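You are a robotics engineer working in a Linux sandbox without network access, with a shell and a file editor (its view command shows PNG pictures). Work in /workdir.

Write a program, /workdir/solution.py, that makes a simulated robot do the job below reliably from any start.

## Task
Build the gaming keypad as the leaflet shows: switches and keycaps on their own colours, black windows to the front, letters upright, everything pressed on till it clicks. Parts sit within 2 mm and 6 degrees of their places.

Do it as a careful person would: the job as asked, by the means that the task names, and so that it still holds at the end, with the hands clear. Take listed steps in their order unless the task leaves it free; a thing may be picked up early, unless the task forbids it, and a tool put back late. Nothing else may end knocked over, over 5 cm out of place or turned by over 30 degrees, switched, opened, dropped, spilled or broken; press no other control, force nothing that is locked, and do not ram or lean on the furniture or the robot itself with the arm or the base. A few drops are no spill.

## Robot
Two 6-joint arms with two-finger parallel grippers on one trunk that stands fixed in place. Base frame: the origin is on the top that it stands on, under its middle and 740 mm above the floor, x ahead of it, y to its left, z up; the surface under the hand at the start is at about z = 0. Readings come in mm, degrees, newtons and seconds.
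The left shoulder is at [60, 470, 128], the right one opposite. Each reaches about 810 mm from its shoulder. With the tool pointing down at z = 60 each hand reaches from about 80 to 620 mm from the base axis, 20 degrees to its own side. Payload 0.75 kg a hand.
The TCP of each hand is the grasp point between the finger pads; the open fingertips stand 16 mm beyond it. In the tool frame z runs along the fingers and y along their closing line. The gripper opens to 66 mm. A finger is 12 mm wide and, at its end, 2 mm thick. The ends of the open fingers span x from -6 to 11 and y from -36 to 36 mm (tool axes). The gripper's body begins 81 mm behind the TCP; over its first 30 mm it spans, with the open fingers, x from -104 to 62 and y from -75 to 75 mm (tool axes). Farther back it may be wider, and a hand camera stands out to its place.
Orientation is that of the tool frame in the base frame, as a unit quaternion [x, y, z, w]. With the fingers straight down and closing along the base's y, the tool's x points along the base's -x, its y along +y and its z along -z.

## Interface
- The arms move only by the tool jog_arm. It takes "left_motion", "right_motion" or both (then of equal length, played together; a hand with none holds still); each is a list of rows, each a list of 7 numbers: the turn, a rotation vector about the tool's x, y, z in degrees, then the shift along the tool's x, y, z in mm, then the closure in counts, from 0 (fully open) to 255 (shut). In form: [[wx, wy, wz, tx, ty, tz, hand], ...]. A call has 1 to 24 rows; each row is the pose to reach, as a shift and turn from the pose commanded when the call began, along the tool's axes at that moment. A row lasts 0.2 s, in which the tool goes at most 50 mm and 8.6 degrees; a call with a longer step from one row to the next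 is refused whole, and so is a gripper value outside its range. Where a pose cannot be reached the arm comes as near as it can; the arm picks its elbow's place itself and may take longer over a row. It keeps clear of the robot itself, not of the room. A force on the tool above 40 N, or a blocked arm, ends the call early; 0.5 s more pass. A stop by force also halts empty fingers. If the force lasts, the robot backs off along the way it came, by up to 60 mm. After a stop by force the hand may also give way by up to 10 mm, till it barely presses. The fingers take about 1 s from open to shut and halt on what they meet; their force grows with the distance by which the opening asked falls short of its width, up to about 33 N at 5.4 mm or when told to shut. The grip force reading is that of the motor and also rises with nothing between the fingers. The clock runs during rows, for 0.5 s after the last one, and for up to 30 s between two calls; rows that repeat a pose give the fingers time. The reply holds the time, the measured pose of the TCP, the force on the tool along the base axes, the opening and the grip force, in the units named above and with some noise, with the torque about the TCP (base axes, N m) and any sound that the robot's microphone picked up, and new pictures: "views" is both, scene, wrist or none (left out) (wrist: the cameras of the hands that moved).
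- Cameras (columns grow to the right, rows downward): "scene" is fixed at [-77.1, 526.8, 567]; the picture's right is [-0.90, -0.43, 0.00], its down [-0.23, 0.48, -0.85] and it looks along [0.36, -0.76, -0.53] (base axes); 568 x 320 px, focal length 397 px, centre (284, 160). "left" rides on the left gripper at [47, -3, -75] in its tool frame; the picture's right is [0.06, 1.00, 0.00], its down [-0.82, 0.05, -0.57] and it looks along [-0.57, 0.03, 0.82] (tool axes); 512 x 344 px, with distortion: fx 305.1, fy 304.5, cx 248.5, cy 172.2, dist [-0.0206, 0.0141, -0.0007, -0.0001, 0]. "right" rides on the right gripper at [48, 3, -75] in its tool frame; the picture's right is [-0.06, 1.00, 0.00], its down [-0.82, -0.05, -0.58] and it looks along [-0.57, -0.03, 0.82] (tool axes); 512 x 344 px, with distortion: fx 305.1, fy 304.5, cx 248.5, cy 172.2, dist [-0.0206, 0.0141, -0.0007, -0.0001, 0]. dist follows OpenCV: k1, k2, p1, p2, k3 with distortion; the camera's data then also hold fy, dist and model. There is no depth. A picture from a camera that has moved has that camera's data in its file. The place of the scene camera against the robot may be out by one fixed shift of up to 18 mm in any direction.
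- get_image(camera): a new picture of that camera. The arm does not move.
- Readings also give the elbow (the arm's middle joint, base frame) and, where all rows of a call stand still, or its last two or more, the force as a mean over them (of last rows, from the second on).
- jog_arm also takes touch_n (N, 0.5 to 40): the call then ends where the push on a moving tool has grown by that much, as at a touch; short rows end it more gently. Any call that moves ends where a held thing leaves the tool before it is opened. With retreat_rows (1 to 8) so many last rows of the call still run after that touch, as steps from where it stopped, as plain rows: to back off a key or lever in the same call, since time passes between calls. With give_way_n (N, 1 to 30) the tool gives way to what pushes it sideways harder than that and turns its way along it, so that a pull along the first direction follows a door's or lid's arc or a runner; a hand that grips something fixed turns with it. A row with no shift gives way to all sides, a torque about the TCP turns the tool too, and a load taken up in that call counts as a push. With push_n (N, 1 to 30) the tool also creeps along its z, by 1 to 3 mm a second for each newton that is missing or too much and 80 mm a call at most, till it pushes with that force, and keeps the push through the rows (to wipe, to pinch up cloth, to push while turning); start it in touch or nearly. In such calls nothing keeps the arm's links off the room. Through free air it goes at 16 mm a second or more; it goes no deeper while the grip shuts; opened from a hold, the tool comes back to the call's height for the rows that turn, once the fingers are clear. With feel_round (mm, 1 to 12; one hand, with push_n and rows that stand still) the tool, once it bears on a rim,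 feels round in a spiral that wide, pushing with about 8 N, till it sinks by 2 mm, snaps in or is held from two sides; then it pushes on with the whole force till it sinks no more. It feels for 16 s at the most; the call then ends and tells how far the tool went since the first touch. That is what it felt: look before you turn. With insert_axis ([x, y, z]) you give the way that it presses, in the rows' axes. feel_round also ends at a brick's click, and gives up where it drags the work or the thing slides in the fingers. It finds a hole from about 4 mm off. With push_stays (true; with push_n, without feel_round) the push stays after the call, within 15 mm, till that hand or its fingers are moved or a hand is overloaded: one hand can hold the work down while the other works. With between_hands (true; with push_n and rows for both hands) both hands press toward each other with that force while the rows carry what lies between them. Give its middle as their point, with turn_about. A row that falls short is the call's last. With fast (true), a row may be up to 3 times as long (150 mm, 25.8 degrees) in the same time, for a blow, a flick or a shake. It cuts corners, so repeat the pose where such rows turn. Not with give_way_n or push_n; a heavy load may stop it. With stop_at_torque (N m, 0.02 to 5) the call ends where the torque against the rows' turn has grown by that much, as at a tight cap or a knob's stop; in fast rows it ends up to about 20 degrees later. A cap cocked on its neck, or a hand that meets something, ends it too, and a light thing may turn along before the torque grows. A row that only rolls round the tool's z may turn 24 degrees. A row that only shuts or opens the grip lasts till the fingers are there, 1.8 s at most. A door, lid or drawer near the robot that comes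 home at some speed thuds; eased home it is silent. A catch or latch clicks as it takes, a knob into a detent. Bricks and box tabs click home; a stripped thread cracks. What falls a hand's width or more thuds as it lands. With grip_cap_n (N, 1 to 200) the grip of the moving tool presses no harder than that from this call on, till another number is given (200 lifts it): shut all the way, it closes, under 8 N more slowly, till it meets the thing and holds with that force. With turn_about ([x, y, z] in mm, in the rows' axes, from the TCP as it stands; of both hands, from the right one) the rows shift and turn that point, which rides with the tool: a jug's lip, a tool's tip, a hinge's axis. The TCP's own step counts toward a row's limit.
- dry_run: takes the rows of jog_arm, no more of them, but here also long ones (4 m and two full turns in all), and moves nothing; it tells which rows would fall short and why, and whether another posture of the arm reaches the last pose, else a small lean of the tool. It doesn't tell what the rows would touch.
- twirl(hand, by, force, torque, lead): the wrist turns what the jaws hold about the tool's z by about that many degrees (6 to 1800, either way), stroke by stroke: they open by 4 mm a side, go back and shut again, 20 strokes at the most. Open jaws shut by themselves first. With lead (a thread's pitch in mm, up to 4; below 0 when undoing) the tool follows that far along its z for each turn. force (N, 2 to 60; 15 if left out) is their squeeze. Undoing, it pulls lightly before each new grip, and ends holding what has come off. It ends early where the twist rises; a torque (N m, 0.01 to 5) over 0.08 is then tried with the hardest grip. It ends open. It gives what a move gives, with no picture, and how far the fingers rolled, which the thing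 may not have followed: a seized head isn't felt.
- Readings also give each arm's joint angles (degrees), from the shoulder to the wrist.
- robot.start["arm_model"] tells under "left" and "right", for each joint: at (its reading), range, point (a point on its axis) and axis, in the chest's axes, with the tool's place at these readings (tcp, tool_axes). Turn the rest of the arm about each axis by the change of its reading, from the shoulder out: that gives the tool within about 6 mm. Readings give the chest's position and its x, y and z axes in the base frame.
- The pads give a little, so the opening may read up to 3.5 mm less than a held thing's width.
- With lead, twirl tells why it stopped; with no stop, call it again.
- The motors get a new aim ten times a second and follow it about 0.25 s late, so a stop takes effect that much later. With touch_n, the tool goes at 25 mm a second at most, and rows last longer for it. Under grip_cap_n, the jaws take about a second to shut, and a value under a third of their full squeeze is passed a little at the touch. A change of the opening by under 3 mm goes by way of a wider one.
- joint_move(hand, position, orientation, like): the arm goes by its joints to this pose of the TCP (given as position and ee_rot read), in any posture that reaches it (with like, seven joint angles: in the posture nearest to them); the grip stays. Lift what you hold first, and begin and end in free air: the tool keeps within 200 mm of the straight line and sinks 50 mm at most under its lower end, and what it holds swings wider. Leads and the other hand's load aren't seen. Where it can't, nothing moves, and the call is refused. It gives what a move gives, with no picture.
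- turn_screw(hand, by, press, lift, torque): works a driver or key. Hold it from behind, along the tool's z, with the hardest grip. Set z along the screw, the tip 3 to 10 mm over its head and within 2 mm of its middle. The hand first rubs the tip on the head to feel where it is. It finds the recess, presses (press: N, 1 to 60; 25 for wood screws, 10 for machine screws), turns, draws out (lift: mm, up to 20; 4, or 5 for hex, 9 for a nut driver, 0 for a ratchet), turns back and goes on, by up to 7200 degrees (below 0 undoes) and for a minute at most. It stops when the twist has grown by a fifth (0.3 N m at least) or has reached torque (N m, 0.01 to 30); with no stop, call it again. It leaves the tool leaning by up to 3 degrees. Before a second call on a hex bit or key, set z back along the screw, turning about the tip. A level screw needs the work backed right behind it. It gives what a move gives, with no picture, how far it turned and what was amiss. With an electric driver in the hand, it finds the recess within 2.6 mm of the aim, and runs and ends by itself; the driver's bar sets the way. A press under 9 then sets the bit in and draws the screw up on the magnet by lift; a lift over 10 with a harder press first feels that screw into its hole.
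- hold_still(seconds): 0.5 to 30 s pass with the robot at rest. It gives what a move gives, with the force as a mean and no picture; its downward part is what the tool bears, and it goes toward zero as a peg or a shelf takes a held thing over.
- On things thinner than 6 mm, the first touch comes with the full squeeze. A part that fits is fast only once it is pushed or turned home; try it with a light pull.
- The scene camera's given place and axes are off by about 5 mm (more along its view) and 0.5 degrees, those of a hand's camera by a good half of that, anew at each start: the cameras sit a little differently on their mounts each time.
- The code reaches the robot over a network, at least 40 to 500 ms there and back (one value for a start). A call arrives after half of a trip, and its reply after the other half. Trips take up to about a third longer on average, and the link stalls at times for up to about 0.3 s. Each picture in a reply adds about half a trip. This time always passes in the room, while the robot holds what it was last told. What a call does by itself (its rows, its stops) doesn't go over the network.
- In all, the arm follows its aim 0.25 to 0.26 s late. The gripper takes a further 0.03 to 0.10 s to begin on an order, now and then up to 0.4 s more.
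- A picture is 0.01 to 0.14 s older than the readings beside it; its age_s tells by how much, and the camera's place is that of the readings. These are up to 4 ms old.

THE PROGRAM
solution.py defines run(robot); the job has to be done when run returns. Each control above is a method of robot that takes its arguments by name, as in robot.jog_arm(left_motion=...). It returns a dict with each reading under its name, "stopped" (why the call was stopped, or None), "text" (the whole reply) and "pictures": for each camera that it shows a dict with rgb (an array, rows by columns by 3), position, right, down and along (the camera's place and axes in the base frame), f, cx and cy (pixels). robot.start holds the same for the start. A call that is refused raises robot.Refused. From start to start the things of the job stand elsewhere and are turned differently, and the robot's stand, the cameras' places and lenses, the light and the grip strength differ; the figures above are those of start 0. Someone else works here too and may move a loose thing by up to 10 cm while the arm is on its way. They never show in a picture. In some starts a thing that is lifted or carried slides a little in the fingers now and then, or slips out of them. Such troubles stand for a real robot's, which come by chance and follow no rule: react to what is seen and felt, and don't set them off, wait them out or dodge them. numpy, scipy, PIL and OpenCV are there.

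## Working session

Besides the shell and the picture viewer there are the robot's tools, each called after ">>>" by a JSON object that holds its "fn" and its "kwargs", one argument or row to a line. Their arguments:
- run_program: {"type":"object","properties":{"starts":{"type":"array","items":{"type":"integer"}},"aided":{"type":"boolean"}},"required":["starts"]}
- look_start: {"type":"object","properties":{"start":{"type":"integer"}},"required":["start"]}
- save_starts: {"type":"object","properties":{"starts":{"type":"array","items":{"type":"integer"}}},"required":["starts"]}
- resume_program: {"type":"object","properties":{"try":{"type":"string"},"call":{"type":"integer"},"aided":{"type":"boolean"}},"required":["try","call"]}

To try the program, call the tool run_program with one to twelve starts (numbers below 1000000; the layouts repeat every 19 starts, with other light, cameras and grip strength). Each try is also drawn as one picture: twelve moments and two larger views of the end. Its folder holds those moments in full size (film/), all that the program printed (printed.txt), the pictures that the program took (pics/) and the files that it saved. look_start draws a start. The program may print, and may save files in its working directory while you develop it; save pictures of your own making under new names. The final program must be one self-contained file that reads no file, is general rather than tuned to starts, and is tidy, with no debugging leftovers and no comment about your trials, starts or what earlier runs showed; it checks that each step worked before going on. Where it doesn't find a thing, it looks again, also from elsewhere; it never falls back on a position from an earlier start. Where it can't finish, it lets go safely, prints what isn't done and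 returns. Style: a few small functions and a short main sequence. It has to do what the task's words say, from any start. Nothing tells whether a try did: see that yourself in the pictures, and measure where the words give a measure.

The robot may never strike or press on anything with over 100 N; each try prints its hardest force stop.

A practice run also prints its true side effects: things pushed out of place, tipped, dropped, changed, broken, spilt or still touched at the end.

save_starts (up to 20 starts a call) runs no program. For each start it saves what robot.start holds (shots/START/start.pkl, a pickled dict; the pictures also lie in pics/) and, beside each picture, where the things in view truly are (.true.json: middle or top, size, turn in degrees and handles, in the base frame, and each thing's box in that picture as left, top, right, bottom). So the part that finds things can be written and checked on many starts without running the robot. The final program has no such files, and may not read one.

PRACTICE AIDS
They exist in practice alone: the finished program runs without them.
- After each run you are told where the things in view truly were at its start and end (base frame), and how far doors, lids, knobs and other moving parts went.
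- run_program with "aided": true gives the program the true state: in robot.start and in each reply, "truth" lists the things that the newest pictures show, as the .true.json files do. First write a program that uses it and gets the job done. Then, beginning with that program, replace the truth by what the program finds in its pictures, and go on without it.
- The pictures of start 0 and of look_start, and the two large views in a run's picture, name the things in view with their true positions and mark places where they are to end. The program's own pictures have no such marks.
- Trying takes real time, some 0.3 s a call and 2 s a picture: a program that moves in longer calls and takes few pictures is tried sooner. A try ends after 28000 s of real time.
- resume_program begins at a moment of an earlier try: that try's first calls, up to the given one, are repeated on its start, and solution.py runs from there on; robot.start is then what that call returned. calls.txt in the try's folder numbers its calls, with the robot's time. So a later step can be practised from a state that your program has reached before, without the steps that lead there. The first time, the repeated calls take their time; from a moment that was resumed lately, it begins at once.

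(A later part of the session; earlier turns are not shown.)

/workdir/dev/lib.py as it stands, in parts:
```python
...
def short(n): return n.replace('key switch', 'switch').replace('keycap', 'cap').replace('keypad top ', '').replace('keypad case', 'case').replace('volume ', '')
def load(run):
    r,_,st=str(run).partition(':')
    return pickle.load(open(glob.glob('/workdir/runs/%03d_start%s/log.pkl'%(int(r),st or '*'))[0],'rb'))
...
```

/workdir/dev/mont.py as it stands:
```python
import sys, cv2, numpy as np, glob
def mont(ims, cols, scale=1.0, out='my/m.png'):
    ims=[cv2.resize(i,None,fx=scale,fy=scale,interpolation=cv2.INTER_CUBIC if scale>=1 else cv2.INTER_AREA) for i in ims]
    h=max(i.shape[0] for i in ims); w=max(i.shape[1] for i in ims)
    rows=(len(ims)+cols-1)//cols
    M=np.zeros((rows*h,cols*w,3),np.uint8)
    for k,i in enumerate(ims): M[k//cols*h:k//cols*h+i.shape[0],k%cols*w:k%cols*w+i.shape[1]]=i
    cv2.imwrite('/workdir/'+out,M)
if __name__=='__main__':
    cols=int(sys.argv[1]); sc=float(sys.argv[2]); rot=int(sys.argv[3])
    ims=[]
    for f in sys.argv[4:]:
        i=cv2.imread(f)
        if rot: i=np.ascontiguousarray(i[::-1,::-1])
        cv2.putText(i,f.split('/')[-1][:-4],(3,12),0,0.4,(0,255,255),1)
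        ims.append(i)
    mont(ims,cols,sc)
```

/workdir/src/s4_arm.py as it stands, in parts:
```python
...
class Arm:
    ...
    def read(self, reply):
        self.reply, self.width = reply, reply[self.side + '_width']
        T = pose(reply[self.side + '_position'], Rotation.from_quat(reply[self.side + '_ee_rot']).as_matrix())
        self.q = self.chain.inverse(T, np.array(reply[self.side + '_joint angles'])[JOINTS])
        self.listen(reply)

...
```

```bash
cd /workdir; cat src/s5_find.py
```

```text
# ---------------------------------------------------------------- getting one's bearings

def in_area(points):
    return (points[..., 0] > 0) & (points[..., 0] < 410) & (np.abs(points[..., 1]) < 420)


def find_mount(arm, shots):
    """Where the camera sits on the hand, from the open fingers in its pictures."""
    steps = []
    for picture, _, width in shots:
        view, fingers = View(picture, arm.mount), Shape(finger_faces(width, False))
        sight = view.fit(fingers, view.slide(fingers, pose(), 30).pose, [4, 4, 4, 0.3, 0.3, 0.3], prior=pose(),
                         reaches=(12, 8, 5, 3, 2))
        steps.append(offset(sight.pose, pose()))
    return inv(moved(pose(), np.median(steps, axis=0))) @ arm.mount


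def white_balance(views):
    """The gains that bring white halfway between the cool table and the warm board."""
    colours = []
    for view in views:
        pixels = pixels_of(view.open)[::7]
        u, v = pixels[in_area(view.on_level(pixels, 0))].T
        colours.append(cv2.blur(view.rgb, (5, 5))[v, u])
    rgb = np.vstack(colours)
    rgb = rgb[(rgb.min(1) > 0.55 * rgb.max(1)) & (rgb.min(1) > 50) & (rgb.max(1) < 245)]
    warm = warmth(rgb) > np.percentile(warmth(rgb), [10, 90]).mean()
    white = np.median(rgb[warm], axis=0) + np.median(rgb[~warm], axis=0)
    return white.mean() / white


def board_pixels(view):
    """The pixels that show the board, and those on its rim."""
    rgb = cv2.GaussianBlur(view.rgb, (0, 0), 1.2)
    warm, plain = warmth(rgb), view.open & (rgb.min(-1) > 0.65 * rgb.max(-1)) & (rgb.min(-1) > 55)
    board, table = (grown(grown(plain & (sign * warm > 0.03), -4), 4) for sign in (1, -1))
    rim = (warm > 0) & grown(warm <= 0, 1) & grown(board, 5) & grown(table, 5) & view.open
    return [pixels[in_area(view.on_level(pixels, 6))] for pixels in (pixels_of(board), pixels_of(rim)[::3])]


def over_board(board, points):
    """How far inside the board's rim these points lie."""
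    return (BOARD / 2 - np.abs(carry(inv(board), points)[..., :2])).min(-1)


def find_board(shots):
    """The board's pose, or None. Its rim also tells by how much the joints of both arms read wrong."""
    grid, rims = np.zeros((110, 220), bool), []
    for arm in shots:
        for shot in shots[arm]:
            view = arm.view(shot)
            board, rim = board_pixels(view)
            grid[tuple((view.on_level(board, 6)[:, :2] // 4 + [0, 110]).astype(int).T)] = True
            rims.append((arm, shot[1], view, rim))
    cells = np.argwhere(grown(grown(grown(grid, 2), -8), 6)) * 4.0 + [2, -438]
    if len(cells) < 2000:
        return None
    along = np.linalg.eigh(np.cov(cells.T))[1][:, 1]

    def misses(x, scale):
        board, gaps = level(x[0], x[1], 0, x[2]), []
        for arm, error in zip(shots, x[3:].reshape(2, 6)):
            arm.error = error
        for arm, q, view, rim in rims:
            view.eye = arm.tool_at(q) @ arm.mount
            gaps.extend(np.maximum(*(over_board(board, view.on_level(rim, z)) for z in (1, 6))))
        return np.r_[np.sign(gaps) * scale * np.sqrt(np.log1p(np.square(gaps) / scale ** 2)),
                     x[3:] * np.tile([4, 4, 4, 2, 2, 2], 2)]

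    x = np.r_[np.percentile(cells, [3, 97], axis=0).mean(0), np.degrees(np.arctan2(*along[::-1])) % 180 - 180, [0] * 12]
    for scale in (15, 4, 1.5):
        x = least_squares(misses, x, args=(scale,), max_nfev=15).x
    return level(x[0], x[1], 0, x[2]) if np.median(np.abs(misses(x, 1.5))) < 1 else None


# ---------------------------------------------------------------- finding the parts

SMALL = [name for name in ORDER if name != 'frame']
GRID = np.insert(np.mgrid[0:410:1.5, -420:420:1.5].transpose(1, 2, 0), 2, 10, axis=2)
CLEAR = (np.hypot(GRID[..., 0], GRID[..., 1]) > 68) & (np.hypot(GRID[..., 0] - 60, np.abs(GRID[..., 1]) - 470) > 150)


def spots(view):
    """The pixels at which something small stands out from what lies round it."""
    odd = np.abs((view.smooth + 20) / (view.ground + 20) - 1).max(-1)
    pixels = view.project(GRID).astype(np.float32)
    near = np.linalg.norm(GRID - view.eye[:3, 3], axis=-1) < 1.75 * view.eye[2, 3] + 30
    odd = cv2.remap((ramp(odd, 0.03, 0.2) * view.open).astype(np.float32), pixels, None, cv2.INTER_LINEAR) * near
    peaks = cv2.GaussianBlur(odd, (0, 0), 4) - cv2.GaussianBlur(odd, (0, 0), 12)
    return pixels[(peaks == cv2.dilate(peaks, np.ones((9, 9)))) & (peaks > 0.17) & near & CLEAR]


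def names_at(view, pixel, radius):
    """The small parts whose colour shows round a pixel."""
    patch = cv2.getRectSubPix(view.rgb, (2 * radius + 1,) * 2, tuple(map(float, pixel)))
    shares = {colour: likeness(patch, colour).mean() for colour in COLOURS}
    shares['white'] = shares['knob'] = (shares['white'] - 0.7) * (np.median(patch) > 65)
    return [name for name in SMALL if shares[name.split()[0]] > 0.06]


def spun(view, name, T, spread, axes=np.eye(3)):
    """Sights of a small part at T and turned by quarters in its place, each scored by its look as well."""
    shape, spins = SHAPES[name], [0] if name == 'knob' else [0, 90, 180, 270]
    sights = [view.fit(shape, T @ level(0, 0, 0, spin), spread, axes=axes, reaches=(3, 2)) for spin in spins]
    return [sight._replace(look=view.resemblance(shape, sight.pose)) for sight in sights]


def recognise(view, name, pixel, floor, reach, tipped):
    """The best sight of a small part whose middle shows at a pixel: upright, or else on its side or head."""
    shape, sights = SHAPES[name], []
    for tilt in (0, 95, 180) if tipped else (0,):
        T = pose(R=turn([tilt, 0, 0])) @ pose(-(shape.corners.min(0) + shape.corners.max(0)) / 2)
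        middle = view.on_level(pixel, floor - carry(T, shape.corners)[:, 2].min())
        yaws = range(0, 360 if tilt == 95 else 1 if name == 'knob' else 90, 15)
        T = view.best(shape, [level(*middle, yaw) @ T for yaw in yaws], reach, (5, 5, 2, 5, 5, 10)).pose
        sights += spun(view, name, T, (1, 1, 0.5, 2, 2, 3))
    return max(sights, key=lambda sight: sight.trust)


def slabs(view, tone, z):
    """The poses that the case or the frame may have, from patches of its colour at height z."""
    mask = grown(grown((likeness(view.rgb, tone) > 0.5) & view.open, 4), -4)
    count, labels = cv2.connectedComponents(mask.astype(np.uint8))
    poses = []
    for label in np.flatnonzero(np.bincount(labels.ravel()) > 300)[1:]:
        points = view.on_level(pixels_of(labels == label), z)
        middle, size, angle = cv2.minAreaRect(points[:, :2].astype(np.float32))
        for quarter in range(4):
            missing = CASE - (size[::-1] if quarter % 2 else size)
            if in_area(np.array(middle)) and missing.min() > -25 and missing[0] < 95 and missing[1] < 28:
                shifts = [[0] if gap < 12 else [-gap / 2, gap / 2] for gap in missing]
                poses += [level(*middle, z, angle + 90 * quarter) @ pose([x, y, 0]) for x in shifts[0] for y in shifts[1]]
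    return poses


class Bench:
    """What is known of the things on the table."""

    def __init__(self, board):
        self.board, self.site = board, None
        self.built, self.keypad = [], SHAPES['case']
        self.places, self.weights, self.last, self.mirages = {}, {}, {}, []

    def shape(self, name):
        return self.keypad if name == 'case' else SHAPES[name]

    def add(self, name):
        self.built.append(name)
        self.keypad = keypad_shape(self.built)

    def put(self, name, T, weight=0):
        self.places[name], self.weights[name], self.last[name] = T, weight, T

    def forget(self, name):
        self.places.pop(name, None)

    def points(self, but):
        """Points on all that a hand has to keep clear of."""
        foot = at_height(np.vstack([disc(d, sides=40) for d in (40, 70, 100)]), 45)
        return np.vstack([foot, *(carry(T, self.shape(name).points) for name, T in self.places.items() if name != but)])

    def on_slab(self, name, points, margin=0):
        return name in self.places and (np.abs(carry(inv(self.places[name]), points)[..., :2]) < CASE / 2 + margin).all(-1)

    def floor(self, points, but=None):
        """The height of what lies under these points: the table, the board, the frame or the case."""
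        heights = 6.0 * (over_board(self.board, points) > 0)
        for name, top in (('case', 7.5 * ('frame' in self.built)), ('frame', 7.5)):
            if name != but and name in self.places:
                heights = np.where(self.on_slab(name, points), self.places[name][2, 3] + top, heights)
        return heights

    def note(self, name, sight):
        """Takes a sight as a thing's place, unless it is weak or a better one stands against it."""
        T = sight.pose
        if name in self.built or sight.score < 0.42 or not in_area(T[:3, 3]):
            return False
        if any(name == other and apart(T, place) < 10 and sight.weight < 1.3 * weight + 1
               for other, place, weight in self.mirages):
            return False
        rivals = [other for other, place in self.places.items() if other == name
                  or name in SMALL and other in SMALL and apart(T, place) < 10]
        if any(self.weights[other] * (0.5 if other == name and apart(T, self.places[name]) < 8 else 1) > sight.weight
               for other in rivals):
            return False
        for other in rivals:
            self.forget(other)
        self.put(name, T, sight.weight)
        return True

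    def see_slab(self, view, name):
        top = 7.5 * (name == 'frame' or 'frame' in self.built)
        guesses = slabs(view, 'purple' if top else 'gold', 21 + top * (name == 'case'))
        guesses = [raised(T, -top) for T in guesses] + ([self.places[name]] if name in self.places else [])
        sight = view.best(self.shape(name), guesses, 20, (10, 10, 3, 3, 3, 6))
        if sight.count > 100:
            self.note(name, sight)

    def see_small(self, view, pixel, wanted):
        """Finds out what shows at a pixel. The wanted part is also looked for tipped over, and on the keypad."""
        point = view.on_level(pixel, 25)
        aloft = any(self.on_slab(name, point, 3) for name in ('case', 'frame'))
        scale = view.focus[0] / carry(inv(view.eye), view.on_level(pixel, 25 if aloft else 10))[2]
        names = names_at(view, pixel, int(7 * scale))
        if not names or aloft and wanted not in names:
            return
        floor = float(self.floor(point if aloft else view.on_level(pixel, 10)))
        sights = {name: view.best(SHAPES[name], lying(view, name, pixel, floor, wanted in names),
                                  2 * int(2.5 * scale + 1.5), (5, 5, 2, 5, 5, 10)) for name in names}
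        name = max(sights, key=lambda name: sights[name].weight)
        if sights[name].count > 40 and (not aloft or sights[name].score > 0.55):
            self.note(name, sights[name])

    def observe(self, view, wanted=None):
        """Notes where the things in a picture are."""
        for name in ('case', 'frame'):
            if name not in self.built:
                self.see_slab(view, name)
        for pixel in spots(view):
            self.see_small(view, pixel, wanted)
```

```bash
cd /workdir; cat src/dbg.py; cat dev/build.sh; cat dev/lib.py; cat dev/t6.py; cat dev/mk.py; cat dev/t8.py; cat dev/t9.py
```

```text
# ---- development hooks
import pickle, time
np.set_printoptions(precision=2, suppress=True, linewidth=220)
LOG, SHOTS = [], []
_read, _look, _fit = Arm.read, Arm.look, View.fit
def _r(self, reply):
    _read(self, reply)
    LOG.append(dict(side=self.side, q=self.q, error=self.error.copy(), leads=self.leads.copy(), arm=self, r={k: v for k, v in reply.items() if k not in ('pictures', 'arm_model')}))
    if len(LOG) > 1 and 'aim' not in LOG[-2]: LOG[-2]['aim'] = getattr(LOG[-2]['arm'], 'aim', None)
    if reply.get('stopped') or reply.get('heard'): print('   !', self.side, reply['t'], reply.get('stopped'), reply.get('heard'))
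_init = View.__init__
def _i(self, picture, eye, cover=()):
    _init(self, picture, eye, cover); self.picture = picture; self.fits = []
def _l(self, *a, **k):
    v = _look(self, *a, **k)
    SHOTS.append(dict(side=self.side, picture=v.picture, eye=v.eye.copy(), tool=self.tool, width=self.width, q=self.q, error=self.error.copy(), t=self.reply['t'], fits=v.fits, truth=self.reply.get('truth')))
    v.n = len(SHOTS) - 1
    return v
def _f(self, shape, T, spread, *a, **k):
    out = _fit(self, shape, T, spread, *a, **k)
    self.fits.append((next((n for n, s in SHAPES.items() if s is shape), None), T, out[0], out[1]))
    return out
Arm.read, Arm.look, View.fit, View.__init__ = _r, _l, _f, _i
def save(robot):
    for e in LOG:
        a = e.pop('arm'); e.setdefault('aim', a.aim)
    pickle.dump(dict(log=LOG, shots=SHOTS, start={k: v for k, v in robot.start.items() if k != 'pictures'}), open('log.pkl', 'wb'))
def short(n): return n.replace('key switch', 'switch').replace('keycap', 'cap').replace('keypad top ', '').replace('keypad case', 'case').replace('volume ', '')
#!/bin/bash
# usage: build.sh files...   (concatenates into solution.py)
cd /workdir/src; cat "$@" > /workdir/solution.py; python3 -m py_compile /workdir/solution.py && echo built
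import glob, json, pickle, sys, time, os
for f in sorted(glob.glob('/workdir/src/s[0-9]*.py')): exec(compile(open(f).read(), f, 'exec'))
sys.path.insert(0,'/workdir/dev')
from mont import mont
np.set_printoptions(precision=2, suppress=True, linewidth=220)
def short(n): return n.replace('key switch', 'switch').replace('keycap', 'cap').replace('keypad top ', '').replace('keypad case', 'case').replace('volume ', '')
def load(run):
    r,_,st=str(run).partition(':')
    return pickle.load(open(glob.glob('/workdir/runs/%03d_start%s/log.pkl'%(int(r),st or '*'))[0],'rb'))
def view_of(s): return View(s['picture'], s['eye'].copy(), [(hand_shape(s['width']), s['tool'])])
def overlay(view, items, zoom=2, roi=None, text=None, cover=True):
    im=cv2.resize(view.rgb.clip(0,255)[...,::-1].astype(np.uint8),None,fx=zoom,fy=zoom,interpolation=cv2.INTER_CUBIC)
    for n,(shape,T) in enumerate(items):
        uv=view.edges(shape,T,items[:n],list(items[n+1:]))[1]
        for p in (uv+.5)*zoom-.5: cv2.circle(im,tuple(int(v) for v in np.round(p*4)),3,(255,0,255),-1,cv2.LINE_AA,2)
    if roi is not None:
        x,y,r=roi; im=cv2.getRectSubPix(im,(int(2*r*zoom),int(2*r*zoom)),(float(x*zoom),float(y*zoom)))
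    im=np.ascontiguousarray(im[::-1,::-1])
    if text: cv2.putText(im,text,(3,14),0,.45,(0,255,255),1)
    return im
def mkview(x): return View(x[0],x[1]@x[2],[(hand_shape(x[3]),x[1])],x[4])
exec(open('dev/lib.py').read())
def truth(st):
    th={}
    for f in glob.glob(f'shots/{st%19}/pics/*.true.json'):
        for t in json.load(open(f))['things']: th[short(t['name'])]=t
    return th
class Rb: pass
def setup(D):
    rb=Rb(); rb.start=D['start']; arms={s:Arm(rb,s) for s in ('left','right')}
    shots={a:[(s['picture'],s['q'],s['width']) for s in D['shots'][:8] if s['side']==a.side] for a in arms.values()}
    for a in shots:
        a.mount=find_mount(a,shots[a]); a.gains=white_balance([a.view(s) for s in shots[a]])
    return arms,shots,Bench(find_board(shots))
if __name__=='__main__':
  for r in sys.argv[1:]:
    D=load(r); th=truth(int(r.split(':')[1])); t0=time.time()
    arms,shots,B=setup(D); t1=time.time(); ims=[]; wrong=[]
    note=B.note
    def n2(name,s):
        t=th.get(name); ok=t and np.linalg.norm(s.pose[:2,3]-t['centre'][:2])<18
        if s.score>.3 and t and not ok: wrong.append(f'{name}@{s.pose[:2,3].round()} {s.score:.2f}/{s.count}')
        if s.score>.42: items.append((SHAPES[name],s.pose))
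        return note(name,s)
    B.note=n2
    for a in shots:
        for s in shots[a]:
            v=a.view(s); items=[]; B.observe(v)
            im=overlay(v,items,1)
            for p in spots(v): cv2.circle(im,(511-int(p[0]),343-int(p[1])),2,(0,255,0),-1)
            ims.append(im)
    print(r,'%.0f %.0f s'%(t1-t0,time.time()-t1))
    out=[]
    for n in ['case']+ORDER:
        if n not in B.places: out.append(n+' MISSING'); continue
        T=B.places[n]; t=th.get(n)
        if t is None: out.append(f'{n} at {T[:3,3].round()}'); continue
        d=np.linalg.norm(T[:2,3]-t['centre'][:2]); y=wrapped(yaw_of(T)-t['yaw'])*(n!='knob')
        out.append(f'{B.weights[n]:.1f}'+(f' {n} OFF {d:.0f} {y:.0f}' if d>13 or abs(y)>8 else ''))
    print('  ',' | '.join(out)); print('   wrong:',wrong)
    mont(ims,4,out='my/s%s.png'%r.split(':')[1])
__name__='x'
exec(open('dev/t6.py').read())
out={}
for r in ['13:10','14:19','14:21','14:27','14:30','14:35','14:36']:
    D=load(r); th=truth(int(r.split(':')[1])); arms,shots,B=setup(D)
    V=[(s[0],a.tool_at(s[1]),a.mount,s[2],a.gains) for a in shots for s in shots[a]]
    b=th.get('small beige work board'); 
    out[r]=dict(V=V,board=B.board,th=th)
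pickle.dump(out,open('my/survey.pkl','wb'))
exec(open('dev/lib.py').read())
S=pickle.load(open('my/survey.pkl','rb')); rows=[]; t0=time.time()
for r in list(S)[int(sys.argv[1])::2]:
    d=S[r]; B=Bench(d['board']); th=dict(d['th'])
    for i,x in enumerate(d['V']):
        v=mkview(x)
        for px in spots(v):
            p=v.on_level(px,10); scale=v.focus[0]/carry(inv(v.eye),p)[2]
            names=names_at(v,px,int(7*scale))
            q=v.on_level(px,20)
            if not names or any((np.abs(carry(inv(level(*th[k]['centre'],th[k]['yaw'])),q)[:2])<CASE/2+9).all() for k in ('case','frame')): continue
            ss={n:recognise(v,n,px,float(B.floor(p)),2*int(2.5*scale+1.5),False) for n in names}
            rows.append((r,i,px,p,ss))
pickle.dump([(r,i,px,p,{n:tuple(s) for n,s in ss.items()}) for r,i,px,p,ss in rows],open(f'my/rows{sys.argv[1]}.pkl','wb')); print(len(rows),time.time()-t0)
exec(open('dev/lib.py').read())
S=pickle.load(open('my/survey.pkl','rb')); rows=sum([pickle.load(open(f'my/rows{k}.pkl','rb')) for k in (0,1)],[])
good={};bad=[]
for r,i,px,p,ss in rows:
    ss={n:Sight(*s) for n,s in ss.items()}; th=S[r]['th']; n=max(ss,key=lambda n:ss[n].trust); s=ss[n]; t=th.get(n)
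    if t is None: continue
    near=np.linalg.norm(s.pose[:2,3]-t['centre'][:2])<17; yaw=n=='knob' or abs(wrapped(yaw_of(s.pose)-t['yaw']))<15
    if near and yaw: good.setdefault(n,{}).setdefault(r,[]).append(s)
    else: bad.append((s.trust,r,i,px,n,s,near))
for n,g in good.items(): print(n,' '.join('%.2f/%.2f(%d)'%(max(s.look for s in l),max(s.score for s in l),len(l)) for l in g.values()))
miss=[]
for r,i,px,p,ss in rows:
    ss={n:Sight(*s) for n,s in ss.items()}; th=S[r]['th']; n=max(ss,key=lambda n:ss[n].trust)
    for m in ('white switch','white cap','knob'):
        if m in th and m in ss and m!=n and np.linalg.norm(p[:2]-th[m]['centre'][:2])<17 and ss[n].look>.5: miss.append(f'{m}:%.2f/%.2f<{n}:%.2f/%.2f'%(ss[m].look,ss[m].score,ss[n].look,ss[n].score))
print(miss[:14])
bad.sort(key=lambda b:-b[0]); ims=[]
for t,r,i,px,n,s,near in bad[:36]:
    im=overlay(mkview(S[r]['V'][i]),[(SHAPES[n],s.pose)],2.5,(*px,30),f'{r[3:]} {n}'+'*'*int(near)); cv2.putText(im,'%.2f %.2f %d'%(s.look,s.score,s.count),(3,144),0,.45,(0,255,255),1); ims.append(im)
print(len(bad)); mont(ims,12)
```

```bash
cd /workdir; cat src_old/x4.py 2>/dev/null | head -150; ls src_old; ls runs; cat dev/lay.py
```

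```text
REST = {'case': 16.5, 'frame': 7, 'knob': 0, 'switch': 5, 'cap': 0}
TIP = {'switch': 1.5, 'cap': 2.0, 'frame': 1.5, 'knob': 6, 'case': -9}
import json
def kind(n): return n.split()[-1]
def truth_of(robot):
    out = {}
    for t in robot.start['truth']:
        n = short(t['name'])
        if kind(n) in REST: out[n] = level(*t['centre'][:2], t['foot_top_z'][0] + .3 + REST[kind(n)], t['yaw'])
    return out
def grasp(name, flip): return level(0, 0, 0, 180 * flip) @ pose([3, 0, 16 + TIP[kind(name)]]) @ DOWN
def track(arm, view, name, T, reach=0, spread=(5, 5, 2, 1, 1, 5), before=(), behind=()):
    shape = SHAPES[name]; before = list(before) + view.cover
    G = view.slide(shape, T, reach, behind, before) if reach else T
    return view.fit(shape, G, spread, behind, before, prior=T)
def pick(arm, W, name, flip):
    G = grasp(name, flip)
    arm.closure = 0 if name in ('frame', 'case') else 105
    arm.go(raised(arm.tool, 100 - arm.tool[2, 3]), raised(W[name] @ G, 60), raised(W[name] @ G, 25))
    v = arm.look(); T, s, H = track(arm, v, name, W[name], 50, (15, 15, 3, 1, 1, 5)); print(name, 'high', offset(T, W[name]), s)
    W[name] = T = level(*T[:3, 3], yaw_of(T))
    arm.go(raised(T @ G, 10), T @ G, pace=10)
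    arm.settle(T @ G, 0.7)
    v = arm.look(); T, s, H = track(arm, v, name, W[name], 12); print(name, 'low', offset(T, W[name]), s, 'miss', offset(T @ G, arm.tool))
    T = level(*T[:3, 3], yaw_of(T)); arm.settle(T @ G, 0.7)
    held = inv(arm.tool) @ T
    arm.grip(255); print('width', arm.width)
    arm.go(raised(arm.tool, 35), pace=20)
    v = arm.look(); T, s, H = v.fit(SHAPES[name], arm.tool @ held, (2, 2, 2, 3, 3, 3), (), v.cover)
    print('held', offset(inv(arm.tool) @ T, inv(G)), s, np.sqrt(np.diag(np.linalg.inv(H))))
    return inv(arm.tool) @ T
def sight(arm, W, name, held, seat, reach=0):
    v = arm.look()
    P, s1, _ = v.fit(SHAPES[name], arm.tool @ held, (1, 1, 1, 1.5, 1.5, 1.5), (), v.cover, reaches=(4, 3, 2))
    C, s2, H = track(arm, v, 'case', W['case'], reach, (4, 4, 2, .7, .7, 2), [(SHAPES[name], P)])
    print(' #%d' % v.n, 'case moved', offset(C, W['case']), round(s2, 2), 'slip', offset(inv(arm.tool) @ P, held)[:3], round(s1, 2), 'rel', offset(inv(C) @ P, seat))
    W['case'] = C
    return inv(arm.tool) @ P

def study(arm, W):
    arm.go(W['case'] @ pose([-30, 0, 90]) @ DOWN)
    for k in range(2):
        v = arm.look(); T, s, H = track(arm, v, 'case', W['case'], 60, (15, 15, 10, 4, 4, 4)); print('case', offset(T, W['case']), s)
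        rel = inv(arm.tool) @ T; arm.learn(T, H, 22.8); W['case'] = arm.tool @ rel; print(arm.error, W['case'][:3, 3], tilt_of(W['case']))
        if k == 0: arm.go(W['case'] @ pose([-10, 0, 65]) @ DOWN)
def trial(A, W, name, flip, seat, free, offs):
    held = pick(A, W, name, flip)
    def at(h, o=(0, 0, 0)): return W['case'] @ level(o[0], o[1], 0, 0) @ raised(seat, h) @ level(0, 0, 0, o[2]) @ inv(held)
    A.go(raised(A.tool, 90 - A.tool[2, 3]), at(35), at(free + 8))
    held = sight(A, W, name, held, seat, 24)
    for o in offs:
        print('== try', o)
        A.go(at(free + 2, o), pace=5); A.settle(at(free + 2, o)); print(offset(at(free + 2, o), A.tool))
        held = sight(A, W, name, held, seat)
        A.settle(at(free + 1.5, o), 0.3, 3); print(offset(at(free + 1.5, o), A.tool))
        leads = A.leads.copy(); heard = []
        for h in (free - 1, free - 4):
            A.go(at(h, o), pace=2); A.leads = leads.copy(); heard.append(A.reply.get('heard')); print(h, offset(inv(W['case']) @ A.tool @ held, seat), A.reply[A.side + '_wrist_force'])
        for f in (5, 9, 14):
            if 'snap' in heard: break
            A.play(A.rows_to([A.bearing(A.tool, [0, 0, -f])], 3)); heard.append(A.reply.get('heard')); print('f', f, offset(inv(W['case']) @ A.tool @ held, seat), A.reply[A.side + '_wrist_force'], A.width)
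        held = sight(A, W, name, held, seat)
        A.play(A.rows_to([A.bearing(A.tool, [0, 0, 0])], 10))
        if 'snap' in heard: break
    A.grip({'switch': 150, 'frame': 0}.get(kind(name), 135)); A.go(raised(A.tool, 20), pace=10)
    v = A.look(); C, s, H = track(A, v, 'case', W['case']); P, s1, _ = track(A, v, name, C @ seat, 0, (2, 2, 3, 5, 5, 5))
    print('end', offset(inv(C) @ P, seat), s, s1); W['case'] = C


def run(robot):
  try:
    W = truth_of(robot)
    L, R = Arm(robot, 'left'), Arm(robot, 'right')
    L.find_mount(robot.start['pictures']['left']); R.find_mount(robot.start['pictures']['right'])
    R.go(level(230, -330, 200) @ DOWN)
    if W['case'][1, 3] > 200:
        L.error = np.array([0, 0, 0, 0, 0, 0.]); L.go(raised(W['case'] @ DOWN, 90))
        v = L.look(); T, s, H = track(L, v, 'case', W['case'], 60, (15, 15, 10, 4, 4, 4)); rel = inv(L.tool) @ T; L.learn(T, H, 16.7); W['case'] = L.tool @ rel
        held = pick(L, W, 'case', 0)
        G = level(125, -10, 17, -90)
        L.go(raised(G @ inv(held), 40), pace=20); L.go(raised(G @ inv(held), 8), G @ inv(held), pace=5); print(L.reply['left_wrist_force'], offset(L.tool @ held, G))
        L.grip(0); L.go(raised(L.tool, 80)); L.go(level(230, 330, 200) @ DOWN); W['case'] = G
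        R.go(raised(G @ DOWN, 90))
        for k in range(2):
            v = R.look(); T, s, H = track(R, v, 'case', W['case'], 60, (15, 15, 10, 4, 4, 4)); rel = inv(R.tool) @ T; R.learn(T, H, 16.7); W['case'] = R.tool @ rel; print(s, R.error)
        W['knob'] = level(*W['knob'][:3, 3], -90)
        trial(R, W, 'knob', 1, pose([SHAFT_X, 0, 8.5]), 9, [(0, 0, 0), (0, 0, 0), (.8, 0, 0), (-.8, 0, 0)])
        R.go(raised(R.tool, 80))
    else:
        for A, k, flip in ((L, 'switch', 0), (R, 'cap', 1)):
            A.go(raised(W['frame'] @ level(0, 0, 0, 180 * flip) @ DOWN, 90))
            v = A.look(); T, s, H = track(A, v, 'frame', W['frame'], 60, (15, 15, 10, 4, 4, 4)); A.learn(T, H, 13.3)
            for j, c in enumerate(COLOURS):
                n = c + ' ' + k
                P = W[n].copy(); f = (j % 2) if abs(yaw_of(P) + 90) < 20 else 0
                held = pick(A, W, n, flip if abs(yaw_of(P) + 90) < 20 else int(abs(yaw_of(P) - (-90 if A is L else 90)) > 90))
                lean = (0, 0, 30, 42, -30)[j]
                spot = level(130, (200 if A is L else -100) + (j - 2) * 50, (60, 45, 50, 60, 60)[j], -40 if A is L else 40) @ DOWN @ pose(R=turn([0 if j != 2 else 25, lean, 0]))
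                A.go(raised(spot, 30), spot); A.grip(0)
                for yaw in (-40, 60):
                    A.go(level(*(spot @ [3, 0, 12, 1])[:2], 55, yaw if A is L else -yaw) @ DOWN); A.look()
            A.go(level(230, 330 if A is L else -330, 200) @ DOWN)
  finally:
    save(robot)
dbg.py
s0_head.py
s1_geom.py
s2_shapes.py
s3_view.py
s4_arm.py
x1.py
x2.py
x3.py
x4.py
002_start1
003_start3
004_start3
005_start3
006_start3
007_start3
008_start3
009_start3
010_start3
011_start3
012_start3
013_start10
014_start19
014_start21
014_start27
014_start30
014_start35
014_start36
015_start18
015_start3
015_start9
exec(open('dev/lib.py').read())
ims=[]
for s in range(19):
    th={}
    for f in glob.glob(f'shots/{s}/pics/*.true.json'):
        for t in json.load(open(f))['things']: th[t['name']]=t
    im=np.full((300,400,3),200,np.uint8)
    def px(p): return np.c_[200-(p[:,1]-50)*.48,280-p[:,0]*.48]
    for sy in (470,-470): cv2.circle(im,tuple(px(np.array([[60,sy]]))[0].astype(int)),int(565*.48),(255,255,255),1)
    cv2.circle(im,tuple(px(np.array([[0,0]]))[0].astype(int)),int(45*.48),(0,0,0),-1)
    for n,t in sorted(th.items(),key=lambda x:-np.prod(x[1].get('size',[1,1])[:2])):
        if 'size' not in t: continue
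        c=next((v for k,v in dict(board=(150,190,210),case=(0,140,190),frame=(160,40,120),knob=(90,90,90),red=(0,0,220),yellow=(0,230,230),green=(0,170,0),blue=(220,60,0),white=(255,255,255)).items() if k in n),(120,120,120))
        P=carry(level(*t['centre'],t['yaw']),at_height(box(*t['size'][:2]),0))
        cv2.fillPoly(im,[np.round(px(P)*8).astype(np.int32)],c,cv2.LINE_AA,3)
        if 'switch' in n: cv2.circle(im,tuple(np.round(px(np.array([t['centre']]))[0]).astype(int)),1,(0,0,0),-1)
    cv2.putText(im,str(s),(3,290),0,.6,(0,0,0),2); ims.append(im)
mont(ims,4)
```

View /workdir/start0/pics/000_scene.png

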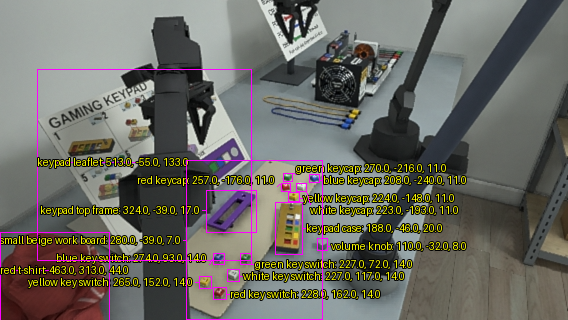

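```bash
cd /workdir; python3 dev/lay.py; python3 - <<'E'
exec(open('dev/lib.py').read())
for s in (0,3,2,10):
    th={}
    for f in glob.glob(f'shots/{s}/pics/*.true.json'):
        for t in json.load(open(f))['things']: th[short(t['name'])]=t
    for n in ('case','knob','keypad leaflet','small beige work board'):
        print(s,th.get(n))
E
```

```text
0 {'name': 'keypad case', 'centre': [188.0, -46.0, 20.0], 'size': [132.0, 48.0, 34.0], 'yaw': -70.0, 'tilt': 5, 'foot_top_z': [-1.0, 42.0]}
0 {'name': 'volume knob', 'centre': [110.0, -32.0, 8.0], 'size': [20.0, 20.0, 15.0], 'yaw': 43.0, 'tilt': 0, 'foot_top_z': [0.0, 15.0]}
0 {'name': 'keypad leaflet', 'centre': [513.0, -55.0, 133.0], 'size': [420.0, 193.0, 265.0], 'yaw': -95.0, 'tilt': 0, 'foot_top_z': [0.0, 265.0], 'box': [-17, 87, 391, 351]}
0 {'name': 'small beige work board', 'centre': [280.0, -39.0, 7.0], 'size': [480.0, 160.0, 13.0], 'yaw': -91.0, 'tilt': 0, 'foot_top_z': [0.0, 13.0], 'box': [-17, -7, 427, 50]}
3 {'name': 'keypad case', 'centre': [243.0, 56.0, 23.0], 'size': [132.0, 48.0, 34.0], 'yaw': -89.0, 'tilt': 0, 'foot_top_z': [6.0, 40.0]}
3 {'name': 'volume knob', 'centre': [280.0, 150.0, 14.0], 'size': [20.0, 20.0, 15.0], 'yaw': 176.0, 'tilt': 0, 'foot_top_z': [6.0, 21.0], 'box': [188, -7, 205, -2]}
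3 {'name': 'keypad leaflet', 'centre': [528.0, 74.0, 133.0], 'size': [420.0, 193.0, 265.0], 'yaw': -96.0, 'tilt': 0, 'foot_top_z': [0.0, 265.0], 'box': [-17, 93, 306, 351]}
3 {'name': 'small beige work board', 'centre': [281.0, 56.0, 7.0], 'size': [480.0, 160.0, 13.0], 'yaw': -89.0, 'tilt': 0, 'foot_top_z': [0.0, 13.0], 'box': [-17, -7, 343, 71]}
2 {'name': 'keypad case', 'centre': [91.0, 217.0, 17.0], 'size': [132.0, 48.0, 34.0], 'yaw': -45.0, 'tilt': 0, 'foot_top_z': [0.0, 34.0]}
2 {'name': 'volume knob', 'centre': [366.0, -35.0, 11.0], 'size': [20.0, 20.0, 15.0], 'yaw': -120.0, 'tilt': 30, 'foot_top_z': [-2.0, 25.0]}
2 None
2 None
10 {'name': 'keypad case', 'centre': [97.0, 131.0, 17.0], 'size': [132.0, 48.0, 34.0], 'yaw': -12.0, 'tilt': 0, 'foot_top_z': [0.0, 34.0]}
10 {'name': 'volume knob', 'centre': [368.0, -64.0, 10.0], 'size': [20.0, 20.0, 15.0], 'yaw': 87.0, 'tilt': 90, 'foot_top_z': [-2.0, 22.0], 'box': [32, 91, 60, 111]}
10 {'name': 'keypad leaflet', 'centre': [520.0, 47.0, 133.0], 'size': [420.0, 193.0, 265.0], 'yaw': -88.0, 'tilt': 0, 'foot_top_z': [0.0, 265.0], 'box': [-17, 151, 384, 351]}
10 {'name': 'small beige work board', 'centre': [281.0, 58.0, 7.0], 'size': [480.0, 160.0, 13.0], 'yaw': -92.0, 'tilt': 0, 'foot_top_z': [0.0, 13.0], 'box': [-17, -7, 442, 107]}
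```

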